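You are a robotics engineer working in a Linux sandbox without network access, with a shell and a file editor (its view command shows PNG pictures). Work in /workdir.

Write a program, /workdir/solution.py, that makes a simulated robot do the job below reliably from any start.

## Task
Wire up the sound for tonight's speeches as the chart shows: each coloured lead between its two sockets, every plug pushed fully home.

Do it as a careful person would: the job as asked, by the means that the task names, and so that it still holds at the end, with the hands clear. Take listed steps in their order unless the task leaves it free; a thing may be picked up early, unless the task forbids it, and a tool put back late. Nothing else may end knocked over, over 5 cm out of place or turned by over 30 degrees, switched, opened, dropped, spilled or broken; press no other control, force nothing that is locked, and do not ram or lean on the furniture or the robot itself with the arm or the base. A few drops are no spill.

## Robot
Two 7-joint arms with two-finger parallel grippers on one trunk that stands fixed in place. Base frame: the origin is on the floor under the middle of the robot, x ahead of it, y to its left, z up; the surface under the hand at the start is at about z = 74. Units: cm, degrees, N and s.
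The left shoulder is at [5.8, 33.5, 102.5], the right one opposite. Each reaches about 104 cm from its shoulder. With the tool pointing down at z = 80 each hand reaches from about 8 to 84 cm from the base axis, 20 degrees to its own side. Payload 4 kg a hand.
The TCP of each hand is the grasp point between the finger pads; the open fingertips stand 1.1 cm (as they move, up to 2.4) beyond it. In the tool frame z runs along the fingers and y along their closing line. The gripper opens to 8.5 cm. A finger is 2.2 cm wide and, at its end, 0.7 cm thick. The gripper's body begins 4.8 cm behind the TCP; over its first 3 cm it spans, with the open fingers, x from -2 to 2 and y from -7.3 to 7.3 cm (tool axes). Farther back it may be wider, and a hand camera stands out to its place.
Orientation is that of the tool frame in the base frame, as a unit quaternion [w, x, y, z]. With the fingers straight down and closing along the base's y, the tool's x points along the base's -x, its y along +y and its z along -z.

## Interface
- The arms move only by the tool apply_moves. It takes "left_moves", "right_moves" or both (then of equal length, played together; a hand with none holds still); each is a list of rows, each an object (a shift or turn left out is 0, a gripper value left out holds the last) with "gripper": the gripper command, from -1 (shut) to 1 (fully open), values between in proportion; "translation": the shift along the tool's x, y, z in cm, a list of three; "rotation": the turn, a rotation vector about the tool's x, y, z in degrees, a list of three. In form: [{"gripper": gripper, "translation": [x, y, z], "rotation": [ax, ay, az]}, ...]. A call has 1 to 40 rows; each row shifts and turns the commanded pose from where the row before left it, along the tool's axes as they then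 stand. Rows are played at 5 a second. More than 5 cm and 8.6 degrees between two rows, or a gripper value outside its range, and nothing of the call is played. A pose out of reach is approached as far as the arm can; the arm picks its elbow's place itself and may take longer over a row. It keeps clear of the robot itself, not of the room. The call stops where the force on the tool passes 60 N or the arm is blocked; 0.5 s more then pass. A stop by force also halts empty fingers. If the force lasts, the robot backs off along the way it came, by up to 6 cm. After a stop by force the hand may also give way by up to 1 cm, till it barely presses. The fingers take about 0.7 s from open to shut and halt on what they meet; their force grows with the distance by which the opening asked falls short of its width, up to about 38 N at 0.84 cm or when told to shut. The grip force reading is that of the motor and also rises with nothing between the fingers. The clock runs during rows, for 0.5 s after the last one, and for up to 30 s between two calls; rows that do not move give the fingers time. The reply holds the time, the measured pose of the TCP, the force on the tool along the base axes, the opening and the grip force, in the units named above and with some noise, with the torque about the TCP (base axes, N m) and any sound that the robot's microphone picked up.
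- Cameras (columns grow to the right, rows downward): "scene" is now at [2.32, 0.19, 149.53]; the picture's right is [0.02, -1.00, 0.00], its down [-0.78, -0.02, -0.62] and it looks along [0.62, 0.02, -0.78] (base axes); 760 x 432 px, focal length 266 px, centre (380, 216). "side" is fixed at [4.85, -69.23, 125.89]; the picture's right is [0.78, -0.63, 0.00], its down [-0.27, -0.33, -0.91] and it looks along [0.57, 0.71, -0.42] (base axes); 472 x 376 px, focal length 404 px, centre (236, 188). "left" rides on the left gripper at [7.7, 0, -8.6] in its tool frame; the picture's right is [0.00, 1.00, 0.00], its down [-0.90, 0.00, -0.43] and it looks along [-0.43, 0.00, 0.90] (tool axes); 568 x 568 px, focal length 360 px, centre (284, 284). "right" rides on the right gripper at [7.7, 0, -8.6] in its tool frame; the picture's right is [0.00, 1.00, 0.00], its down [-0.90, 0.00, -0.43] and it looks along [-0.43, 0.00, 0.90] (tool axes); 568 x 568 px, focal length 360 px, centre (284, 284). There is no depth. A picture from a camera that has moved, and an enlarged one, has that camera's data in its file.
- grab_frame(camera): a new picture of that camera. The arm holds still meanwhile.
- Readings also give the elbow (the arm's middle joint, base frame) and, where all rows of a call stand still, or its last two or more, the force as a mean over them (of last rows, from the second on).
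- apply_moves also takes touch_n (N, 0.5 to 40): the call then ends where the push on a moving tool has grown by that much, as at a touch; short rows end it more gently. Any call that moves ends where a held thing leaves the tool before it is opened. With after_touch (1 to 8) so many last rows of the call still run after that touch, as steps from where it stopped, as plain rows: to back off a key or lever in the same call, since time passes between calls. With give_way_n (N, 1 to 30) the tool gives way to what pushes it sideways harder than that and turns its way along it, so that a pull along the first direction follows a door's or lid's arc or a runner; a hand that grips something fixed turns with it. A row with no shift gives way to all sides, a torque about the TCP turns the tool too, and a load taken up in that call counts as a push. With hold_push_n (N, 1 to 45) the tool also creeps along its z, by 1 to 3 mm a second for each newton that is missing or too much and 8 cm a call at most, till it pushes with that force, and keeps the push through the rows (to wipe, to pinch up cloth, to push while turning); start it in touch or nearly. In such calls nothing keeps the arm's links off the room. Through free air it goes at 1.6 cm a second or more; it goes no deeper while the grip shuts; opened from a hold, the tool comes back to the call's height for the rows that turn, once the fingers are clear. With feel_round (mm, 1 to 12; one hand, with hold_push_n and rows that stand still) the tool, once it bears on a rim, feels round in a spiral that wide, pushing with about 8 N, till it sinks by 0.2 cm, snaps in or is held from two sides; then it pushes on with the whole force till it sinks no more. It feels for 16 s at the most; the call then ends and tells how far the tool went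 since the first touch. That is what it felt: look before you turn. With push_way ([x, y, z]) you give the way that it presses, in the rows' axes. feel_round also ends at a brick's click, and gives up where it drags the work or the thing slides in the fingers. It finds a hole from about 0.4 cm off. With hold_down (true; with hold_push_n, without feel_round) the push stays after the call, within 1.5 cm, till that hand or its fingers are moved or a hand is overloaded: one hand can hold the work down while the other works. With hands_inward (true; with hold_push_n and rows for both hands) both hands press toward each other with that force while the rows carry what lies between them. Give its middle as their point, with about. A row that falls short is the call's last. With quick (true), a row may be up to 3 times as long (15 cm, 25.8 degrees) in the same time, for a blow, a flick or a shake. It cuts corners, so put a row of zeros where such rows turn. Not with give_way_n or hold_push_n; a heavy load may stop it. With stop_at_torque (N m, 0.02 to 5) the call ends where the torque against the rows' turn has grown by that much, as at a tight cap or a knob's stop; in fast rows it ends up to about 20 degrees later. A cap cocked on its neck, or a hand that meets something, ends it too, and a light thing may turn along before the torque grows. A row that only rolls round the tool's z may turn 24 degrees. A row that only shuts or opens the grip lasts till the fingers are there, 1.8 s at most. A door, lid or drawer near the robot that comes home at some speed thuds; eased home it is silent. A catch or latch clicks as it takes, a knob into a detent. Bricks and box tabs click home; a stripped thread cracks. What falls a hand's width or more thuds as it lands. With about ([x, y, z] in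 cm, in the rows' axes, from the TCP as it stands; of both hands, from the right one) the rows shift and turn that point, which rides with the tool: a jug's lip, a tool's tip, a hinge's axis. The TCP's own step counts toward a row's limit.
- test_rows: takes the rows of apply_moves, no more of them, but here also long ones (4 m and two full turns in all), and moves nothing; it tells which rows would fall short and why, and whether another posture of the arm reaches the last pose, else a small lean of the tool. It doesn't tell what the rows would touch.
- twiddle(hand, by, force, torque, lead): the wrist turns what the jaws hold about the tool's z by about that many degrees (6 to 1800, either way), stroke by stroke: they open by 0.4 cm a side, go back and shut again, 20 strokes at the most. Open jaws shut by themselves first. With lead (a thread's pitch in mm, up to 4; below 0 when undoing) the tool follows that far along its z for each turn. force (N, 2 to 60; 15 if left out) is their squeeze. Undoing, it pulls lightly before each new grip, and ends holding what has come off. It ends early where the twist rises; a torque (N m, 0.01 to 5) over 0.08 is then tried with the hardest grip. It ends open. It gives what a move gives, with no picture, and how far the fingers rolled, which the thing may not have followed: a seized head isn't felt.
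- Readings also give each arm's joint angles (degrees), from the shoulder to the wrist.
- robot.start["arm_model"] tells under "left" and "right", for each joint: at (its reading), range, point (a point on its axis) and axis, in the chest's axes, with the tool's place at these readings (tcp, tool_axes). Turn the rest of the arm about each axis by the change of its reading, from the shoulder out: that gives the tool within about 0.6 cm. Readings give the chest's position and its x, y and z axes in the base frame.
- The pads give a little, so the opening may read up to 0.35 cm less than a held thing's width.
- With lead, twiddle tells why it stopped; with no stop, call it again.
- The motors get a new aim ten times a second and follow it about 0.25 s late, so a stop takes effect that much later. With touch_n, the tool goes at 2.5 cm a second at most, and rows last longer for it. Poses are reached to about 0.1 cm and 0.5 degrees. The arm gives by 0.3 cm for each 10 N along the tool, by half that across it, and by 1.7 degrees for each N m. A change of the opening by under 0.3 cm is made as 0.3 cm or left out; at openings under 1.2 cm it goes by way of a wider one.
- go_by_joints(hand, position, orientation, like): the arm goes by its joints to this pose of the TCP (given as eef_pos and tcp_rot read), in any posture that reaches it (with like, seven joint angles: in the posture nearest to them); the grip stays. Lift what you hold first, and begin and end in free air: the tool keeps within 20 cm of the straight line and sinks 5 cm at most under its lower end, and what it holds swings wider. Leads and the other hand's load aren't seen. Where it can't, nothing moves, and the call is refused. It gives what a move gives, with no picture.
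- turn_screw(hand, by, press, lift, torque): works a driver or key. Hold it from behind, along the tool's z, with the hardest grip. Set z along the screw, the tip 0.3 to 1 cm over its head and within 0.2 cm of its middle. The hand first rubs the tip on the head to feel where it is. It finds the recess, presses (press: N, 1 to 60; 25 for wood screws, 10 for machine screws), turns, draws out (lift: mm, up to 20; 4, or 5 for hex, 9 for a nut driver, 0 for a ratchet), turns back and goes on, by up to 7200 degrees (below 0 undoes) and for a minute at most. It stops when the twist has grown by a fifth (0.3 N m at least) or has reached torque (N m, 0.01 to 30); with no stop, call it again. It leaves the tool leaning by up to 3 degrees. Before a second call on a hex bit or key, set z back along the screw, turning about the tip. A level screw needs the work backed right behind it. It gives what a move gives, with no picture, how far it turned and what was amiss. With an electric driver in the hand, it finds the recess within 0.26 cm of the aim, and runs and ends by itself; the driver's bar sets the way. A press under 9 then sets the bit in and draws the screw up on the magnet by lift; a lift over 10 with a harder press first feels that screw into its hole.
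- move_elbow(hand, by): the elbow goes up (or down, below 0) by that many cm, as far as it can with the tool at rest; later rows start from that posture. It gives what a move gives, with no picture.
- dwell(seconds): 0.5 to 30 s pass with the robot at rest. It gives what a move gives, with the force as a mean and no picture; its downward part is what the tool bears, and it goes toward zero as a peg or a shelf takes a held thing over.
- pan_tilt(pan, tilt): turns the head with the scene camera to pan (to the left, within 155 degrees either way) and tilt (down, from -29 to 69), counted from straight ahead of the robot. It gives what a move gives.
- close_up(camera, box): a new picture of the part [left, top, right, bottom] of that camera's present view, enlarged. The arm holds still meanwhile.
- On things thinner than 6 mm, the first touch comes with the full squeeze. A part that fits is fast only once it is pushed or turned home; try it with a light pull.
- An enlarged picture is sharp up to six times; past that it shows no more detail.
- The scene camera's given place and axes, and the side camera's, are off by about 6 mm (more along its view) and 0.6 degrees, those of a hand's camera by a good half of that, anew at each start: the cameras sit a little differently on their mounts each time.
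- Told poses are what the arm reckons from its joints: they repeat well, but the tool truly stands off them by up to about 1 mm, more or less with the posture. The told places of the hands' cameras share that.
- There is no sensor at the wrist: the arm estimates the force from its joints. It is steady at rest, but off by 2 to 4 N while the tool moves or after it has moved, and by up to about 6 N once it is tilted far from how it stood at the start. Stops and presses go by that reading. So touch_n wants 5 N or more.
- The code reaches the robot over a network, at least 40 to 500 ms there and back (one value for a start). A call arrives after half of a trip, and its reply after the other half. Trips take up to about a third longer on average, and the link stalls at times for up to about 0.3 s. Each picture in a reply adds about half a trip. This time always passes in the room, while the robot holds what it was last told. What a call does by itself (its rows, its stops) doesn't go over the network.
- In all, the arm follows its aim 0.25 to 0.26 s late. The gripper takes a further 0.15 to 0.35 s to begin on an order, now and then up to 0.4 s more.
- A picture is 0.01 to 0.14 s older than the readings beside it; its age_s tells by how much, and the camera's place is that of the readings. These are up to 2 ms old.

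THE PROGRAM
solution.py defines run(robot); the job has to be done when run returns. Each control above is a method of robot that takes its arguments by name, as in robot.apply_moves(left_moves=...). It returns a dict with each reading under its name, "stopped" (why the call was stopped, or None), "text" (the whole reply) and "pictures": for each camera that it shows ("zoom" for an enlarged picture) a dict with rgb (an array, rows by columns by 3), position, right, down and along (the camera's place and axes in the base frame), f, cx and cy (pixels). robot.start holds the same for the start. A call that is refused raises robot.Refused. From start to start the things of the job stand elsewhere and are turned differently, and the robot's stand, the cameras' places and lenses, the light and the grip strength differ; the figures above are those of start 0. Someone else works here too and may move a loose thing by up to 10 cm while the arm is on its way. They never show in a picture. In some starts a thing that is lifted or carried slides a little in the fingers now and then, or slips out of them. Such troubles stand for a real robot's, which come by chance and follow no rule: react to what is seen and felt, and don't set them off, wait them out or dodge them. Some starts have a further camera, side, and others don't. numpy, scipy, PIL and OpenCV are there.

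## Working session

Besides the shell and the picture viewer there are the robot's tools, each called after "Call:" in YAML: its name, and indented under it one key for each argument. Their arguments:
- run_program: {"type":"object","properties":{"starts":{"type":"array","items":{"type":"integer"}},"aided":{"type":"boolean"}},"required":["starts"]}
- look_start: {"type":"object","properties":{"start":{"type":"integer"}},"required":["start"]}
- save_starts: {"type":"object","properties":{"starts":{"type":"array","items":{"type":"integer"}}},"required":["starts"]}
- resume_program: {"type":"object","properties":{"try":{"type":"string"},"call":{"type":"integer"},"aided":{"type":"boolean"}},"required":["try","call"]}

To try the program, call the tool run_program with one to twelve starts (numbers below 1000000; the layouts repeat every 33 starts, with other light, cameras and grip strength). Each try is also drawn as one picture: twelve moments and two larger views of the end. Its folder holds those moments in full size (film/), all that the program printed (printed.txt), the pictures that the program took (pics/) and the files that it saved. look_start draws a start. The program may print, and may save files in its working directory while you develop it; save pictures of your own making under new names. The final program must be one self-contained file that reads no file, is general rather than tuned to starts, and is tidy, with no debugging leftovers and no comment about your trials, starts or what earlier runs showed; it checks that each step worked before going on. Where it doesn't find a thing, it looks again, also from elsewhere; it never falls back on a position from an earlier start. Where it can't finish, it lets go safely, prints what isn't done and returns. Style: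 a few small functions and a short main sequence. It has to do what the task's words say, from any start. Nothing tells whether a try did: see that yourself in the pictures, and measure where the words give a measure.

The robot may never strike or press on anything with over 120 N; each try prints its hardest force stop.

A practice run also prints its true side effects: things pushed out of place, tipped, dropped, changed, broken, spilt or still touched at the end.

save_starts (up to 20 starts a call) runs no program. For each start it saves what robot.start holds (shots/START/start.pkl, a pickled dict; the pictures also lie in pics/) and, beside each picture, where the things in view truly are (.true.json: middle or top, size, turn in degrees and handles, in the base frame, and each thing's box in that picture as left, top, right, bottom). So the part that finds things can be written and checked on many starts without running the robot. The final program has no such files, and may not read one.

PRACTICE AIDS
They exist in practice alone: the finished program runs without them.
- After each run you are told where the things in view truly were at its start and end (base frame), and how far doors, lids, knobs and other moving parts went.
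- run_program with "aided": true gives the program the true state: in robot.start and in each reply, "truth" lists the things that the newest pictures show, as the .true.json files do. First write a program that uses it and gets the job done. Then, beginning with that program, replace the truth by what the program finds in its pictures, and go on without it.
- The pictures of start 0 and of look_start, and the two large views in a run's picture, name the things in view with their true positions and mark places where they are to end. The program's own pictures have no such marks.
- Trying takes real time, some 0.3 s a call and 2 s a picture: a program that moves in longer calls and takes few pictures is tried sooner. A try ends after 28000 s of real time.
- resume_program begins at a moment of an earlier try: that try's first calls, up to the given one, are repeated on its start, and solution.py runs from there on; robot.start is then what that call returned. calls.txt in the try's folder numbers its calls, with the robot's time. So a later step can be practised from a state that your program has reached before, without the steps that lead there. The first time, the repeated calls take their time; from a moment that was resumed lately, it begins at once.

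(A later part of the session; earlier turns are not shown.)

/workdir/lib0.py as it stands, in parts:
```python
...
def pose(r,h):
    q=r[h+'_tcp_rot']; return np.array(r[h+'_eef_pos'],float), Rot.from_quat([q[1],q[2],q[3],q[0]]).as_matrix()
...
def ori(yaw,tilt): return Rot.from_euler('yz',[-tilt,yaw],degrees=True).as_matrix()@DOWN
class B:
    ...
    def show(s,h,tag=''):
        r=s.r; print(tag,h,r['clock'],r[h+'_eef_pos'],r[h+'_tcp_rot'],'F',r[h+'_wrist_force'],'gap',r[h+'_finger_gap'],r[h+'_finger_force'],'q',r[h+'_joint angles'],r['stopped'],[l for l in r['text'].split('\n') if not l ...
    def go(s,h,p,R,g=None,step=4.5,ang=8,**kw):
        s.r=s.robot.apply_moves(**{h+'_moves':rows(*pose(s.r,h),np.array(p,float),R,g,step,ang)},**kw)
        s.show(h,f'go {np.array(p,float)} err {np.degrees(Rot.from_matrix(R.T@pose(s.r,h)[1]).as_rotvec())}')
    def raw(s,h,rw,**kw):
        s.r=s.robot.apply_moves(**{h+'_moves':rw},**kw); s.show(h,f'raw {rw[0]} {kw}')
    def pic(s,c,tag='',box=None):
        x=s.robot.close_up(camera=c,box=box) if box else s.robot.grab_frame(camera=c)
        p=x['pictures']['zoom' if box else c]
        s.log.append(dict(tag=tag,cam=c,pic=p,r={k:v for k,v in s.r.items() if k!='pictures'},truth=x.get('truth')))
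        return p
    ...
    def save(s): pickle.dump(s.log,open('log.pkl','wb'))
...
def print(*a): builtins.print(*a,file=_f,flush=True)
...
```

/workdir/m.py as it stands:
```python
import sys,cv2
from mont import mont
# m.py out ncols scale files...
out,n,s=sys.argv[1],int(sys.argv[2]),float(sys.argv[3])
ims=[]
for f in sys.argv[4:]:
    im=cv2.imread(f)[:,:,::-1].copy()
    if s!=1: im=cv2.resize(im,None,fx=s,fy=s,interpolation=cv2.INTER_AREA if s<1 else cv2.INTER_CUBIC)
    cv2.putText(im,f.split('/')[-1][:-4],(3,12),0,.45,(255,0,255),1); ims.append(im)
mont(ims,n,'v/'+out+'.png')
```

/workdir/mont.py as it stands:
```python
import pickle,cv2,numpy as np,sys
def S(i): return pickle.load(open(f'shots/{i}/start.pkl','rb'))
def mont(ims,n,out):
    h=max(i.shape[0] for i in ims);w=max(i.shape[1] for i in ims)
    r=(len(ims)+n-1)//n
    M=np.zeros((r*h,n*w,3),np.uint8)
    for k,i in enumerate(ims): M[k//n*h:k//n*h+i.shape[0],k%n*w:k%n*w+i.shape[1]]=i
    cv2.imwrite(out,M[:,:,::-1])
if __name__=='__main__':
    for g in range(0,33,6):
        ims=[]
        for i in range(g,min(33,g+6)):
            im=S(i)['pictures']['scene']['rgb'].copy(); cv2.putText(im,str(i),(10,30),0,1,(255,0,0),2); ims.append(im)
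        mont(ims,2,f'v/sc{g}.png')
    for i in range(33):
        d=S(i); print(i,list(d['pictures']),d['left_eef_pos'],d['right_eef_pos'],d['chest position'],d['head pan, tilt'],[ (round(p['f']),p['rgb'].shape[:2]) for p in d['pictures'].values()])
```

```bash
cd /workdir; d=$(ls -d runs/* | tail -1); cat $d/out.txt | sed 's/ q \[[^]]*\]//' | cut -c1-260 | tail -n +5; ls $d/pics/*.png; python3 m.py a 4 0.8 $(ls $d/pics/*.png | tail -n 10) $(ls $d/pics/*.png | sed -n '5p;9p')
```

```text
go [50. 22. 90.] err [-0.22  0.18  0.05] left 36.1 [49.97, 22.01, 90.0] [0.215, 0.0, 0.977, 0.002] F [0.5, 0.8, -0.2] gap 8.51 0.0 None []
go [55. 35. 84.] err [ 0.19 -0.25  0.16] left 39.1 [55.06, 34.97, 83.98] [0.208, 0.295, 0.93, -0.067] F [0.9, 0.0, -1.2] gap 8.51 0.0 None []
go [55. 12. 84.] err [ 0.1  -0.14 -0.33] left 42.3 [55.19, 11.94, 83.86] [0.208, -0.296, 0.93, 0.064] F [0.3, -0.5, 1.1] gap 8.51 0.0 None []
go [58. 22. 82.] err [-0.11 -0.21  0.01] left 44.6 [57.96, 22.01, 82.14] [0.089, 0.0, 0.996, 0.001] F [-0.4, -1.3, -0.3] gap 8.51 0.1 None []
go [58. 22. 90.] err [-0.41  0.03  0.16] left 48.1 [58.06, 22.09, 89.88] [-0.002, -0.499, 0.867, 0.003] F [0.7, -1.9, -0.6] gap 8.51 0.1 None []
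go [58. 22. 90.] err [ 0.04 -0.16  0.26] left 52.3 [57.99, 21.97, 90.09] [0.001, 0.502, 0.865, -0.001] F [0.8, -1.4, -1.2] gap 8.51 0.1 None []
raw {'translation': [0, 0.5, 0]} {} left 53.6 [58.4, 22.24, 90.05] [0.001, 0.5, 0.866, 0.0] F [0.0, -1.9, -0.7] gap 8.51 0.1 None []
raw {'translation': [0, -0.5, 0]} {} left 54.5 [57.97, 21.97, 90.13] [0.001, 0.5, 0.866, 0.0] F [2.0, -0.9, -0.5] gap 8.51 0.0 None []
raw {'translation': [0, 0.5, 0]} {} left 55.4 [58.35, 22.21, 90.07] [0.001, 0.5, 0.866, 0.0] F [-0.5, -0.4, -1.6] gap 8.51 0.0 None []
raw {'translation': [0, -0.5, 0]} {} left 56.4 [57.92, 21.98, 90.08] [0.001, 0.5, 0.866, 0.0] F [0.3, 0.6, -1.0] gap 8.51 0.1 None []
raw {'translation': [0, 0.5, 0]} {} left 57.3 [58.3, 22.23, 90.04] [0.001, 0.5, 0.866, 0.0] F [-0.3, -1.3, -0.9] gap 8.51 0.1 None []
raw {'translation': [0, -0.5, 0]} {} left 58.4 [57.96, 21.97, 90.1] [0.001, 0.5, 0.866, 0.0] F [1.5, 0.1, -0.9] gap 8.51 0.1 None []
raw {'translation': [0, 0.5, 0]} {} left 59.3 [58.3, 22.24, 90.06] [0.001, 0.5, 0.866, 0.0] F [0.4, -2.3, -0.2] gap 8.51 0.0 None []
raw {'translation': [0, -0.5, 0]} {} left 60.3 [57.97, 21.96, 90.09] [0.001, 0.5, 0.866, 0.0] F [1.4, -2.0, 0.7] gap 8.51 0.1 None []
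raw {'translation': [0, 0, 0.05]} {} left 61.2 [57.98, 21.98, 90.06] [0.001, 0.5, 0.866, 0.0] F [1.3, -1.9, 0.7] gap 8.51 0.0 None []
raw {'translation': [0, 0, 0.05]} {} left 62.1 [57.96, 21.97, 89.95] [0.001, 0.5, 0.866, 0.0] F [1.0, -1.1, 0.2] gap 8.51 0.1 None []
raw {'translation': [0, 0, 0.05]} {} left 63.0 [57.97, 21.96, 89.96] [0.001, 0.5, 0.866, 0.0] F [1.1, -1.1, 0.3] gap 8.51 0.0 None []
raw {'translation': [0, 0, 0.05]} {} left 64.0 [57.98, 21.98, 89.84] [0.001, 0.5, 0.866, 0.0] F [0.6, -1.0, 0.2] gap 8.51 0.1 None []
raw {'translation': [0, 0, 0.05]} {} left 65.0 [57.99, 21.97, 89.85] [0.001, 0.5, 0.866, 0.0] F [0.6, -1.0, 0.2] gap 8.51 0.2 None []
raw {'translation': [0, 0, 0.05]} {} left 65.9 [57.97, 22.01, 89.78] [0.001, 0.5, 0.866, 0.0] F [0.3, -0.9, -0.1] gap 8.51 0.1 None []
go [51.12 33.16 84.62] err [ 0.12 -0.1  -0.06] left 71.6 [51.01, 33.18, 84.62] [-0.052, 0.811, -0.578, -0.071] F [-0.6, -1.2, -1.3] gap 2.4 0.2 None []
go [51.12 33.16 79.62] err [-0.04 -0.13 -0.04] left 73.2 [51.15, 33.09, 79.65] [-0.051, 0.811, -0.578, -0.072] F [1.0, 0.0, -0.7] gap 2.4 0.2 None []
go [51.12 33.16 75.62] err [-0.04 -0.12 -0.11] left 78.4 [51.11, 33.22, 76.92] [-0.051, 0.812, -0.578, -0.072] F [0.2, -2.5, 1.5] gap 2.4 0.1 stopped in row 21 (left hand): the force on the tool changed by as much as was asked; the commanded pose now lies on t
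raw {} {} left 79.8 [51.11, 33.22, 76.92] [-0.051, 0.812, -0.578, -0.072] F [0.3, -2.4, 1.4] gap 2.4 0.2 None []
go [51.12 33.16 76.62] err [ 0.11 -0.1  -0.21] left 80.8 [51.13, 33.2, 76.87] [-0.052, 0.812, -0.577, -0.071] F [-0.4, -0.9, 6.7] gap 2.4 0.1 None []
raw {'gripper': -1} {} left 82.6 [51.31, 33.18, 76.9] [-0.05, 0.811, -0.579, -0.069] F [1.6, -0.5, 5.1] gap 1.21 37.6 None []
go [51.12 33.16 80.62] err [-0.22  0.18  0.32] left 83.9 [50.88, 33.17, 80.35] [-0.048, 0.81, -0.581, -0.071] F [0.6, -2.8, -1.2] gap 1.21 37.8 None []
go [58.   40.2  79.02] err [-0.5   0.36 -0.42] left 87.8 [58.03, 40.24, 79.04] [0.084, -0.004, 0.996, 0.004] F [-0.8, -1.1, -0.1] gap 1.23 37.7 None []
go [57. 24. 82.] err [0.21 0.28 0.09] right 93.6 [57.1, 23.85, 81.92] [0.27, -0.653, 0.655, 0.268] F [0.1, 0.6, 0.9] gap 8.51 0.0 None []
runs/005_start0/pics/000_left.png
runs/005_start0/pics/000_right.png
runs/005_start0/pics/000_scene.png
runs/005_start0/pics/000_side.png
runs/005_start0/pics/008_left.png
runs/005_start0/pics/011_left.png
runs/005_start0/pics/013_left.png
runs/005_start0/pics/016_left.png
runs/005_start0/pics/018_left.png
runs/005_start0/pics/021_left.png
runs/005_start0/pics/038_scene.png
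runs/005_start0/pics/041_left.png
runs/005_start0/pics/043_left.png
runs/005_start0/pics/048_left.png
runs/005_start0/pics/050_left.png
runs/005_start0/pics/053_zoom.png
runs/005_start0/pics/055_left.png
runs/005_start0/pics/056_zoom.png
runs/005_start0/pics/057_zoom.png
runs/005_start0/pics/060_right.png
runs/005_start0/pics/061_zoom.png
```

View /workdir/v/a.png

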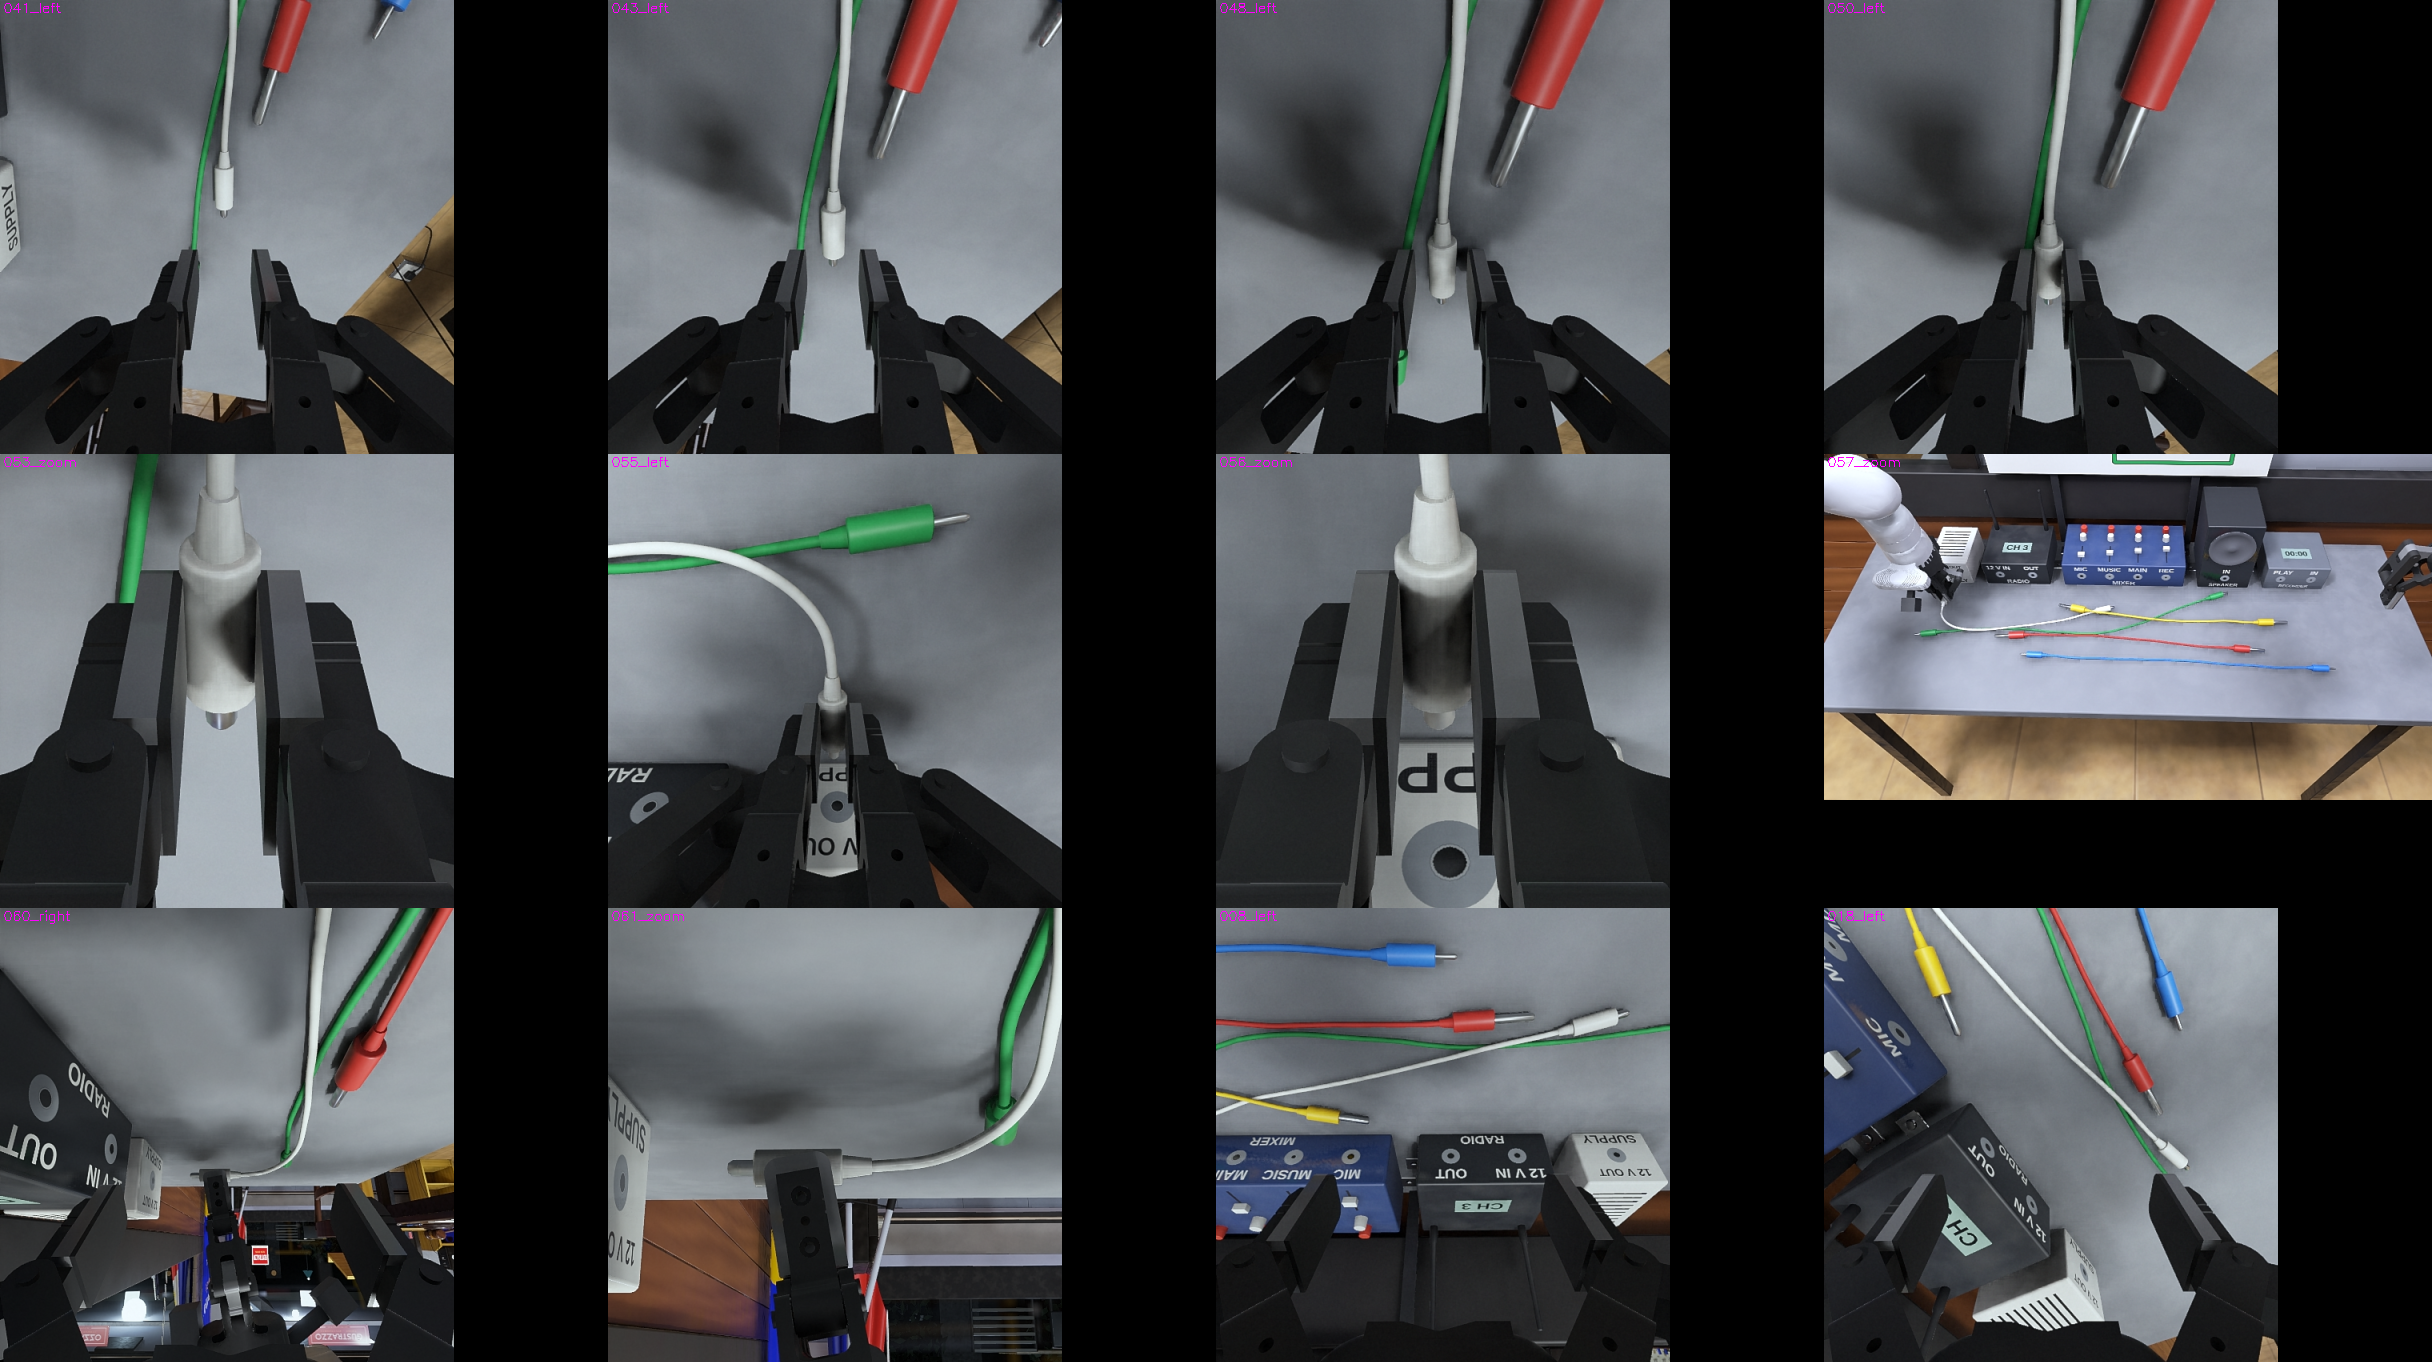

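```bash
cd /workdir; cat > vis0.py <<'E'
import numpy as np, cv2, pickle
from scipy.spatial.transform import Rotation as Rot
from scipy.optimize import least_squares
from scipy import ndimage
np.set_printoptions(precision=3,suppress=True,linewidth=200)
def project(pic,P):
    d=np.asarray(P,float)-pic['position']; z=np.maximum(d@pic['along'],1e-3)
    return np.stack([pic['cx']+pic['f']*(d@pic['right'])/z,pic['cy']+pic['f']*(d@pic['down'])/z],-1)
def sample(img,uv):
    uv=(uv-.5).astype(np.float32)
    return cv2.remap(img,uv[...,0],uv[...,1],cv2.INTER_LINEAR)
def roundness(img,r):
    img=cv2.GaussianBlur(img.astype(np.float32),(0,0),1.2)
    g=cv2.Sobel(img,cv2.CV_32F,1,0)/8+1j*cv2.Sobel(img,cv2.CV_32F,0,1)/8
    w=(g*g).sum(2)/((abs(g)**2).sum(2)+3*1.5**2)
    n=int(r+3);k=np.add.outer(1j*np.arange(-n,n+1),np.arange(-n,n+1))
    ring=np.exp(-(abs(k)-r)**2/2);K=ring*np.exp(2j*np.angle(k))/ring.sum()
    return cv2.filter2D(w.real.copy(),-1,K.real.copy())+cv2.filter2D(w.imag.copy(),-1,K.imag.copy())
def ring(pic,guess,span,R=.85):
    ey,ez=np.array([0,1.,0]),np.array([0,0,1.])
    s=.05;t=np.arange(-span-1.2,span+1.2,s)
    P=guess+t[None,:,None]*ey+t[:,None,None]*ez
    im=sample(pic['rgb'],project(pic,P)); sc=roundness(im,R/s)
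    m=int(1.1/s); sc[:m]=sc[-m:]=0; sc[:,:m]=sc[:,-m:]=0
    i=np.unravel_index(sc.argmax(),sc.shape); c=P[i]
    a=np.linspace(0,2*np.pi,72,endpoint=False); rr=np.arange(R-.2,R+.2,.004)
    U=np.cos(a)[:,None]*ey+np.sin(a)[:,None]*ez
    pr=sample(pic['rgb'].astype(np.float32),project(pic,c+U[:,None]*rr[None,:,None]))
    e=rr[np.linalg.norm(ndimage.gaussian_filter1d(pr,8,axis=1,order=1),axis=2).argmax(1)]
    A=np.c_[np.cos(a),np.sin(a),a*0+1]
    f=least_squares(lambda x:A@x-e,[0,0,R],loss='cauchy',f_scale=.015)
    return c+f.x[0]*ey+f.x[1]*ez,f.x[2],sc.max(),np.mean(abs(f.fun)<.04)
E
cat > t1.py <<'E'
from vis0 import *
L=pickle.load(open('runs/005_start0/log.pkl','rb'))
ys=[40.2,29.9,23,12.6,6.7,.7,-5.2,-17.6]
obs=[]
for k,l in enumerate(L):
    if l['tag']!='cal':continue
    for j,y in enumerate(ys):
        g=np.array([64,y,77.]); uv=project(l['pic'],g)
        if uv.min()<15 or uv.max()>553: continue
        c,r,s,q=ring(l['pic'],g,1.5)
        print(k,j,c,round(r,3),round(s,2),round(q,2))
        if s>.55 and q>.8: obs.append((k,j,project(l['pic'],c)))
def fix(p,e):
    A=np.c_[p['right'],p['down'],p['along']]; B=A@Rot.from_rotvec(np.radians(e[3:6])).as_matrix()
    return dict(p,position=p['position']+A@e[:3],right=B[:,0],down=B[:,1],along=B[:,2],f=p['f']*(1+e[6]))
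for fs,ks in ((1e-5,1e-5),(.02,1e-5),(.02,.05)):
  def res(x):
    S=x[8:32].reshape(-1,3);V=x[32:].reshape(-1,3);o=[]
    for k,j,uv in obs:
        q=project(fix(L[k]['pic'],x),S[j]+V[k])-284; q=q*(1+x[7]*(q@q)/360**2)+284
        o.append((q-uv)/.3)
    return np.r_[np.ravel(o),x[:8]/[.35,.35,.5,.35,.35,.35,fs,ks],V.ravel()/.04,(S[:,0]-64)/5]
  f=least_squares(res,np.r_[np.zeros(8),np.ravel([[64,y,77] for y in ys]),np.zeros(18)])
  print(f.x[:8],f.cost,np.std(f.fun[:2*len(obs)])*.3,'\n',f.x[8:32].reshape(-1,3).T,'\n',f.x[32:].reshape(-1,3).T)
E
python3 t1.py; tail -9 runs/005_start0/calls.txt
```

```text
0 0 [64.    40.29  77.002] 0.939 0.84 1.0
0 1 [64.    29.874 77.04 ] 0.952 0.81 0.99
0 2 [64.    22.94  77.062] 0.952 0.83 1.0
0 3 [64.    12.548 77.098] 0.946 0.86 1.0
0 4 [64.     6.62  77.125] 0.952 0.8 0.99
0 5 [64.     0.694 77.148] 0.949 0.81 0.96
1 0 [64.    40.653 77.05 ] 0.938 0.82 1.0
1 1 [64.    30.319 77.059] 0.942 0.82 1.0
1 2 [64.    23.444 77.065] 0.945 0.84 0.99
1 3 [64.    13.711 77.933] 0.871 0.18 0.4
1 4 [64.     6.487 75.727] 0.788 0.24 0.4
1 5 [64.     1.747 76.414] 0.869 0.15 0.28
1 6 [64.    -4.345 75.631] 0.841 0.16 0.24
2 0 [64.    40.746 75.457] 0.831 0.28 0.35
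2 1 [64.    29.361 77.092] 0.948 0.92 0.97
2 2 [64.    22.471 77.132] 0.941 0.84 1.0
2 3 [64.    12.159 77.172] 0.94 0.83 1.0
2 4 [64.     6.273 77.201] 0.942 0.8 1.0
3 1 [64.    31.433 78.11 ] 0.791 0.2 0.42
3 2 [64.   22.98 77.12] 0.946 0.82 1.0
3 3 [64.    11.832 78.186] 0.888 0.31 0.38
4 0 [64.    39.2   77.773] 0.901 0.93 0.68
4 1 [64.    29.058 77.855] 0.927 0.95 0.88
4 2 [64.    22.324 77.907] 0.915 0.94 0.94
4 3 [64.    12.259 77.999] 0.91 0.92 1.0
4 4 [64.     6.541 78.035] 0.904 0.62 0.71
5 1 [64.    30.309 77.594] 0.937 0.9 1.0
5 2 [64.    23.507 77.621] 0.932 0.91 0.93
5 3 [64.    13.349 77.674] 0.929 0.91 0.86
5 4 [64.     7.571 77.701] 0.924 0.93 0.68
5 5 [64.     1.813 77.719] 0.915 0.85 0.65
5 6 [64.    -3.903 77.688] 0.854 0.66 0.39
[ 0.044  0.4    0.019 -0.136  0.058  0.081  0.    -0.   ] 1.8364050364880076 0.04089994739186531 
 [[   64.517    64.543    64.557    64.585    64.617    64.       64.       64.   ]
 [   40.517    30.022    23.028    12.523     6.505     1.038 -1441.277  1417.927]
 [   77.241    77.235    77.234    77.229    77.226    77.674   569.609  3200.581]] 
 [[ 0.     0.005  0.001 -0.005  0.005 -0.007]
 [-0.007  0.009 -0.001  0.016 -0.017 -0.001]
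 [ 0.009 -0.001  0.027 -0.005 -0.014 -0.016]]
[ 0.043  0.395 -0.075 -0.175  0.059  0.08   0.004 -0.   ] 1.7366363120810213 0.037292069398771055 
 [[   64.543    64.545    64.558    64.588    64.643    64.       64.       64.   ]
 [   40.525    30.021    23.027    12.522     6.497     1.048  -766.972 -1294.371]
 [   77.241    77.251    77.252    77.244    77.226    77.692   431.605   472.22 ]] 
 [[ 0.005  0.005  0.001 -0.004  0.003 -0.009]
 [-0.007  0.01  -0.002  0.017 -0.015 -0.003]
 [ 0.006 -0.003  0.025 -0.004 -0.01  -0.014]]
[ 0.041  0.4   -0.058 -0.179  0.064  0.075  0.003 -0.003] 1.6942775369661254 0.03562326772031583 
 [[  64.522   64.543   64.557   64.591   64.637   64.      64.      64.   ]
 [  40.528   30.022   23.027   12.52     6.492    1.024  540.89  1057.528]
 [  77.265   77.262   77.262   77.252   77.241   77.706  588.087 -785.854]] 
 [[ 0.005  0.004  0.    -0.005  0.004 -0.008]
 [-0.007  0.01   0.     0.016 -0.016 -0.004]
 [ 0.006 -0.005  0.024 -0.005 -0.008 -0.013]]
42 83.9 s apply_moves
43 84.1 s close_up
44 87.8 s apply_moves
45 88.0 s grab_frame
46 88.4 s close_up
47 88.8 s close_up
48 93.6 s apply_moves
49 93.8 s grab_frame
50 94.1 s close_up
```

```bash
cd /workdir; cat >> lib0.py <<'E'
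def short(s,h,tag=''):
    r=s.r; print(tag[:22],r[h+'_eef_pos'],'F',r[h+'_wrist_force'],r[h+'_ft_torque'],'gap',r[h+'_finger_gap'],r[h+'_finger_force'],(r['stopped'] or '')[:170],[l[:200] for l in r['text'].split('\n') if not l.startswith(('left','right','chest','head','clock','stopped in'))] or '')
def shift(b,h,d,n=1,**kw):
    R=pose(b.r,h)[1]; b.r=b.robot.apply_moves(**{h+'_moves':[dict(translation=(R.T@np.array(d,float)/n).tolist())]*n},**kw); b.show(h,str(d))
B.show=short
E
cat lib0.py - > solution.py <<'E'
def run(robot):
    b=B(robot);h='left';R=ori(0,10)
    def tr(): print([ (t['centre'],t['yaw'],t['tilt']) for t in b.r['truth'] if t['name']=='white plug'])
    b.go(h,[61.2,40.52,79.44],R); b.go(h,[61.2,40.52,79.44],R); b.pic(h,'front',[184,260,384,460]); tr()
    for k in range(14):
        shift(b,h,[.2,0,0]); tr()
        if b.r[h+'_wrist_force'][0]<-42: break
    b.pic(h,'in',[184,260,384,460])
    for k in range(14):
        shift(b,h,[-.25,0,0]); tr()
    for dy in (.15,.3):
        b.go(h,[60.5,40.52+dy,79.44],R); b.pic(h,'front',[184,260,384,460])
        shift(b,h,[2.5,0,0],20,touch_n=8); tr()
    b.raw(h,[{}]*3,feel_round=4,hold_push_n=30,push_way=(R.T@[1,0,0]).tolist()); tr(); print(b.r['text'])
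    b.pic(h,'in',[184,260,384,460])
    b.save()
E
```

```text
(no output)
```

Call:
resume_program:
  try: "005_start0"
  call: 44
  aided: true

```text
start 0: the program ran to its end; ended at 135 s after 40 calls; force stops 0; side effects: sd white a is still touched; picture: runs/006_start0/film.png
truly, at the start (base frame, cm): white lead middle [56.3, 14.9, 74.4]; white plug middle [51.0, 33.5, 74.6], turned -161.0 degrees; white plug middle [61.4, -3.6, 74.6], turned 16.0 degrees; yellow lead middle [56.3, -8.4, 74.5]; yellow plug middle [60.9, 11.2, 74.7], turned 166.0 degrees; yellow plug middle [57.4, -28.1, 74.7], turned 15.0 degrees; red lead middle [50.5, 2.2, 74.3]; red plug middle [50.7, 25.5, 74.7], turned 5.0 degrees; red plug middle [48.6, -21.0, 74.7], turned 176.0 degrees; green lead middle [54.2, 12.5, 74.2]; green plug middle [50.9, 42.5, 74.6], turned 12.0 degrees; green plug middle [61.8, -16.4, 74.6], turned -160.0 degrees; blue lead middle [45.7, -7.1, 74.3]; blue plug middle [46.4, 20.4, 74.6], turned 178.0 degrees; blue plug middle [44.8, -34.5, 74.6], turned -1.0 degrees
truly, at the end (base frame, cm): white lead middle [56.0, 26.4, 75.2]; white plug middle [63.0, 40.5, 77.3], turned 91.0 degrees; white plug middle [57.6, 7.6, 74.6], turned 17.0 degrees; yellow lead middle [55.5, -6.4, 74.7]; yellow plug middle [57.8, 13.7, 74.8], turned -16.0 degrees; yellow plug middle [55.1, -26.7, 74.7], turned -178.0 degrees; red lead middle [50.5, 2.2, 74.3]; red plug middle [50.7, 25.5, 74.7], turned 5.0 degrees; red plug middle [48.6, -21.0, 74.7], turned 176.0 degrees; green lead middle [53.9, 12.4, 74.3]; green plug middle [50.9, 42.4, 74.6], turned 9.0 degrees; green plug middle [61.8, -16.5, 74.6], turned -159.0 degrees; blue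 lead middle [45.7, -7.1, 74.3]; blue plug middle [46.4, 20.4, 74.6], turned 178.0 degrees; blue plug middle [44.8, -34.5, 74.6], turned -1.0 degrees
```

```bash
cd /workdir; d=$(ls -d runs/* | tail -1); cat $d/out.txt | cut -c1-420 | sed 's/), (.*//' | grep -v '^right\|^chest' ;  python3 m.py a 5 0.6 $(ls $d/pics/*zoom.png | tail -n 5)
```

```text
go [61.2  40.52 79.44] [61.17, 40.45, 79.43] F [-1.0, 1.3, -0.7] [-0.15, 0.02, 0.05] gap 1.21 38.0  
go [61.2  40.52 79.44] [61.26, 40.58, 79.43] F [-1.4, -0.5, -0.7] [0.09, -0.02, 0.15] gap 1.21 37.7  
[([61.6, 40.6, 77.2], 90.0, 91
[0.2, 0, 0] [61.5, 40.57, 79.45] F [-2.3, -0.8, -0.8] [0.14, -0.18, 0.09] gap 1.21 37.9  
[([61.8, 40.6, 77.2], 90.0, 91
[0.2, 0, 0] [61.66, 40.57, 79.43] F [-1.5, -0.2, 0.3] [0.05, -0.1, 0.12] gap 1.21 37.5  
[([62.0, 40.6, 77.2], 90.0, 91
[0.2, 0, 0] [61.76, 40.6, 79.43] F [-2.5, 0.1, 0.2] [0.08, 0.08, 0.06] gap 1.21 37.6  
[([62.1, 40.6, 77.1], 90.0, 91
[0.2, 0, 0] [61.82, 40.59, 79.38] F [-5.4, 0.1, 0.7] [0.03, 0.03, 0.02] gap 1.21 38.0  
[([62.2, 40.6, 77.1], 90.0, 91
[0.2, 0, 0] [61.9, 40.54, 79.44] F [-9.1, -0.3, 2.5] [-0.07, 0.11, 0.01] gap 1.21 37.3  
[([62.2, 40.5, 77.1], 90.0, 90
[0.2, 0, 0] [62.06, 40.49, 79.48] F [-10.4, 0.0, 3.0] [-0.08, 0.02, 0.07] gap 1.21 37.9  
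[([62.4, 40.5, 77.2], 90.0, 90
[0.2, 0, 0] [62.12, 40.49, 79.47] F [-13.6, -1.0, 4.1] [-0.04, 0.05, 0.05] gap 1.21 38.0  
[([62.5, 40.5, 77.2], 90.0, 90
[0.2, 0, 0] [62.16, 40.48, 79.47] F [-15.6, -0.6, 4.9] [0.01, 0.06, 0.1] gap 1.21 37.1  
[([62.5, 40.5, 77.2], 91.0, 90
[0.2, 0, 0] [62.49, 40.49, 79.49] F [-14.7, -1.6, 3.5] [0.18, 0.01, 0.1] gap 1.21 37.6  ['heard: snap']
[([62.8, 40.5, 77.2], 90.0, 90
[0.2, 0, 0] [62.64, 40.49, 79.49] F [-15.7, -1.2, 3.3] [0.09, -0.09, 0.11] gap 1.21 37.6  
[([63.0, 40.5, 77.2], 90.0, 90
[0.2, 0, 0] [62.65, 40.5, 79.49] F [-19.3, -1.1, 4.6] [0.1, -0.07, 0.09] gap 1.21 37.7  
[([63.0, 40.5, 77.2], 90.0, 90
[0.2, 0, 0] [62.67, 40.5, 79.48] F [-22.8, -1.1, 5.8] [0.09, 0.0, 0.09] gap 1.21 37.6  
[([63.0, 40.5, 77.2], 90.0, 90
[0.2, 0, 0] [62.69, 40.51, 79.48] F [-25.7, -1.1, 7.2] [0.06, 0.12, 0.06] gap 1.21 38.0  
[([63.0, 40.5, 77.2], 90.0, 90
[0.2, 0, 0] [62.73, 40.53, 79.47] F [-29.5, -1.5, 8.4] [0.09, 0.27, 0.07] gap 1.21 37.4  
[([63.0, 40.5, 77.2], 90.0, 90
[-0.25, 0, 0] [62.72, 40.53, 79.46] F [-25.5, -1.4, 7.2] [0.1, 0.25, 0.07] gap 1.21 38.1  
[([63.0, 40.5, 77.2], 90.0, 90
[-0.25, 0, 0] [62.7, 40.53, 79.44] F [-20.3, -1.1, 5.3] [0.1, 0.13, 0.09] gap 1.21 37.7  
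[([63.0, 40.5, 77.2], 90.0, 91
[-0.25, 0, 0] [62.68, 40.53, 79.43] F [-16.8, -1.1, 4.1] [0.12, 0.08, 0.09] gap 1.21 38.2  
[([63.0, 40.5, 77.2], 90.0, 91
[-0.25, 0, 0] [62.64, 40.5, 79.43] F [-10.9, -1.0, 2.1] [0.11, -0.02, 0.11] gap 1.21 38.2  
[([63.0, 40.5, 77.2], 90.0, 91
[-0.25, 0, 0] [62.63, 40.49, 79.42] F [-7.4, -0.5, 1.0] [0.12, -0.12, 0.13] gap 1.21 37.4  
[([63.0, 40.5, 77.1], 89.0, 92
[-0.25, 0, 0] [62.61, 40.49, 79.4] F [0.0, -0.8, -1.5] [0.13, -0.22, 0.12] gap 1.21 37.9  
[([63.0, 40.5, 77.1], 89.0, 92
[-0.25, 0, 0] [62.59, 40.5, 79.39] F [4.2, -1.4, -3.1] [0.11, -0.29, 0.11] gap 1.21 37.9  
[([63.0, 40.5, 77.1], 89.0, 92
[-0.25, 0, 0] [62.58, 40.52, 79.43] F [7.9, -1.1, -5.5] [0.1, -0.36, 0.12] gap 1.21 38.4  
[([62.9, 40.5, 77.1], 90.0, 92
[-0.25, 0, 0] [62.43, 40.49, 79.5] F [11.6, -1.0, -5.4] [0.1, -0.32, 0.05] gap 1.21 37.8  
[([62.8, 40.5, 77.2], 90.0, 90
[-0.25, 0, 0] [62.18, 40.5, 79.59] F [12.4, -2.0, -4.7] [0.27, -0.16, 0.04] gap 1.21 38.1  
[([62.6, 40.5, 77.3], 91.0, 89
[-0.25, 0, 0] [61.24, 40.61, 79.44] F [2.1, -1.5, -1.0] [0.25, 0.15, 0.18] gap 1.21 37.9  ['heard: pop']
[([61.6, 40.6, 77.1], 91.0, 88
[-0.25, 0, 0] [61.07, 40.61, 79.45] F [1.8, -1.5, -1.0] [0.2, 0.21, 0.15] gap 1.21 37.7  
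[([61.4, 40.6, 77.1], 91.0, 88
[-0.25, 0, 0] [60.77, 40.63, 79.47] F [2.8, -0.6, 0.7] [0.15, 0.43, 0.11] gap 1.21 37.6  
[([61.1, 40.6, 77.1], 91.0, 88
[-0.25, 0, 0] [60.53, 40.57, 79.5] F [2.5, -1.1, 0.1] [0.18, 0.38, 0.09] gap 1.21 37.9  
[([60.9, 40.5, 77.2], 91.0, 88
go [60.5  40.67 79.44] [60.45, 40.64, 79.41] F [1.6, -1.4, 0.7] [0.1, 0.3, 0.07] gap 1.21 38.0  
[2.5, 0, 0] [61.71, 40.63, 79.42] F [-1.2, -1.3, -0.9] [0.1, -0.08, 0.02] gap 1.21 37.6 stopped in row 14 (left hand): the force on the tool changed by as much as was asked; the commanded pose now lies on the row's line, as far along as the tool got 
[([62.0, 40.6, 77.1], 92.0, 87
go [60.5  40.82 79.44] [60.52, 40.86, 79.49] F [1.5, -1.3, -1.2] [0.24, 0.27, 0.07] gap 1.21 37.4  
[2.5, 0, 0] [61.7, 40.84, 79.43] F [0.1, -1.9, -1.5] [0.21, 0.15, 0.01] gap 1.21 37.8 stopped in row 14 (left hand): the force on the tool changed by as much as was asked; the commanded pose now lies on the row's line, as far along as the tool got 
[([62.0, 40.8, 77.1], 91.0, 88
raw {} {'feel_round':  [63.15, 40.5, 79.58] F [-4.6, -2.7, 0.8] [0.25, -0.19, 0.06] gap 1.21 37.6 stopped in row 3 (left hand): it sank and bears again, or is held from two sides; the commanded pose is now the measured one ['the left tool went since the first touch: [1.42, -0.33, 0.13]', 'heard: snap']
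[([63.0, 40.5, 77.3], 91.0, 87
clock: 134.4
left_eef_pos: [63.15, 40.5, 79.58]
left_tcp_rot: [-0.002, 0.003, 1.0, 0.003]
left_wrist_force: [-4.6, -2.7, 0.8]
left_mean force: [-11.11, -1.47, 1.15]
left_ft_torque: [0.25, -0.19, 0.06]
left_finger_gap: 1.21
left_finger_force: 37.6
left_joint angles: [-29.0, 59.4, -45.5, 75.1, -136.2, -63.5, -21.4]
left_elbow: [37.09, 51.09, 124.3]
left joints allow a turn about the tool's z of: [210.0, -180.0]
the left tool went since the first touch: [1.42, -0.33, 0.13]
head pan, tilt: [1.4, 51.5]
heard: snap
stopped in row 3 (left hand): it sank and bears again, or is held from two sides; the commanded pose is now the measured one
```

View /workdir/v/a.png

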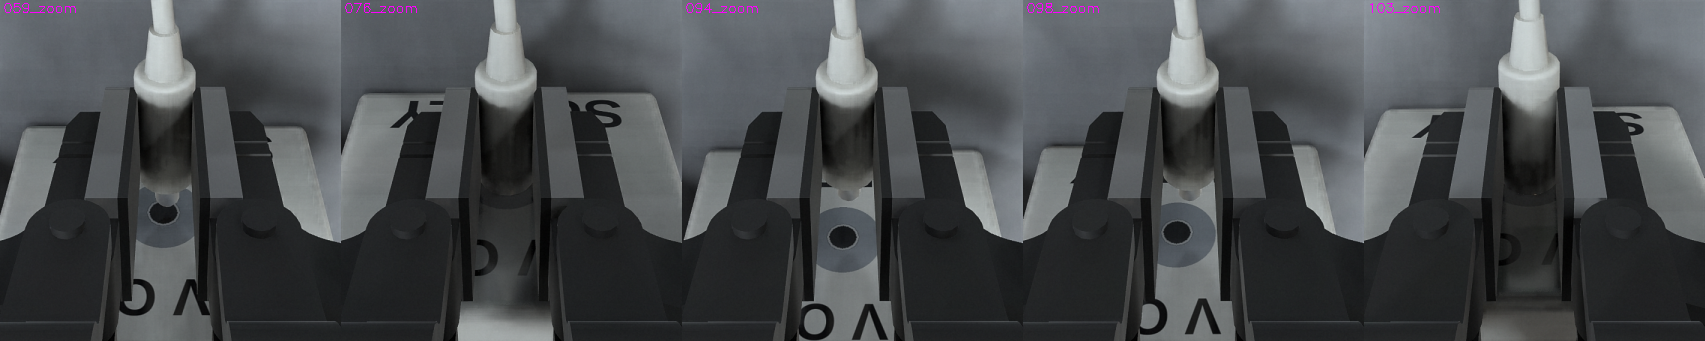

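```bash
cd /workdir; cat lib0.py - > solution.py <<'E'
def project(pic,P):
    d=np.asarray(P,float)-pic['position']; z=np.maximum(d@pic['along'],1e-3)
    return np.stack([pic['cx']+pic['f']*(d@pic['right'])/z,pic['cy']+pic['f']*(d@pic['down'])/z],-1)
def run(robot):
    b=B(robot)
    for h,sg in (('left',1),('right',-1)): b.go(h,[36,sg*54,96],ori(0,0))
    robot.pan_tilt(pan=0,tilt=45)
    p=b.pic('scene','wide')
    def z(tag,xs,ys,zs):
        uv=project(p,[[x,y,z] for x in xs for y in ys for z in zs])
        b.pic('scene',tag,[int(v) for v in np.r_[np.maximum(uv.min(0),0),np.minimum(uv.max(0),[760,432])]])
    z('row',[58,72],[-48,50],[74,82]); z('chart',[74,88],[-40,40],[95,125])
    z('t',[27,70],[-3,60],[74]); z('t',[27,70],[3,-60],[74])
    b.save()
E
```

```text
(no output)
```

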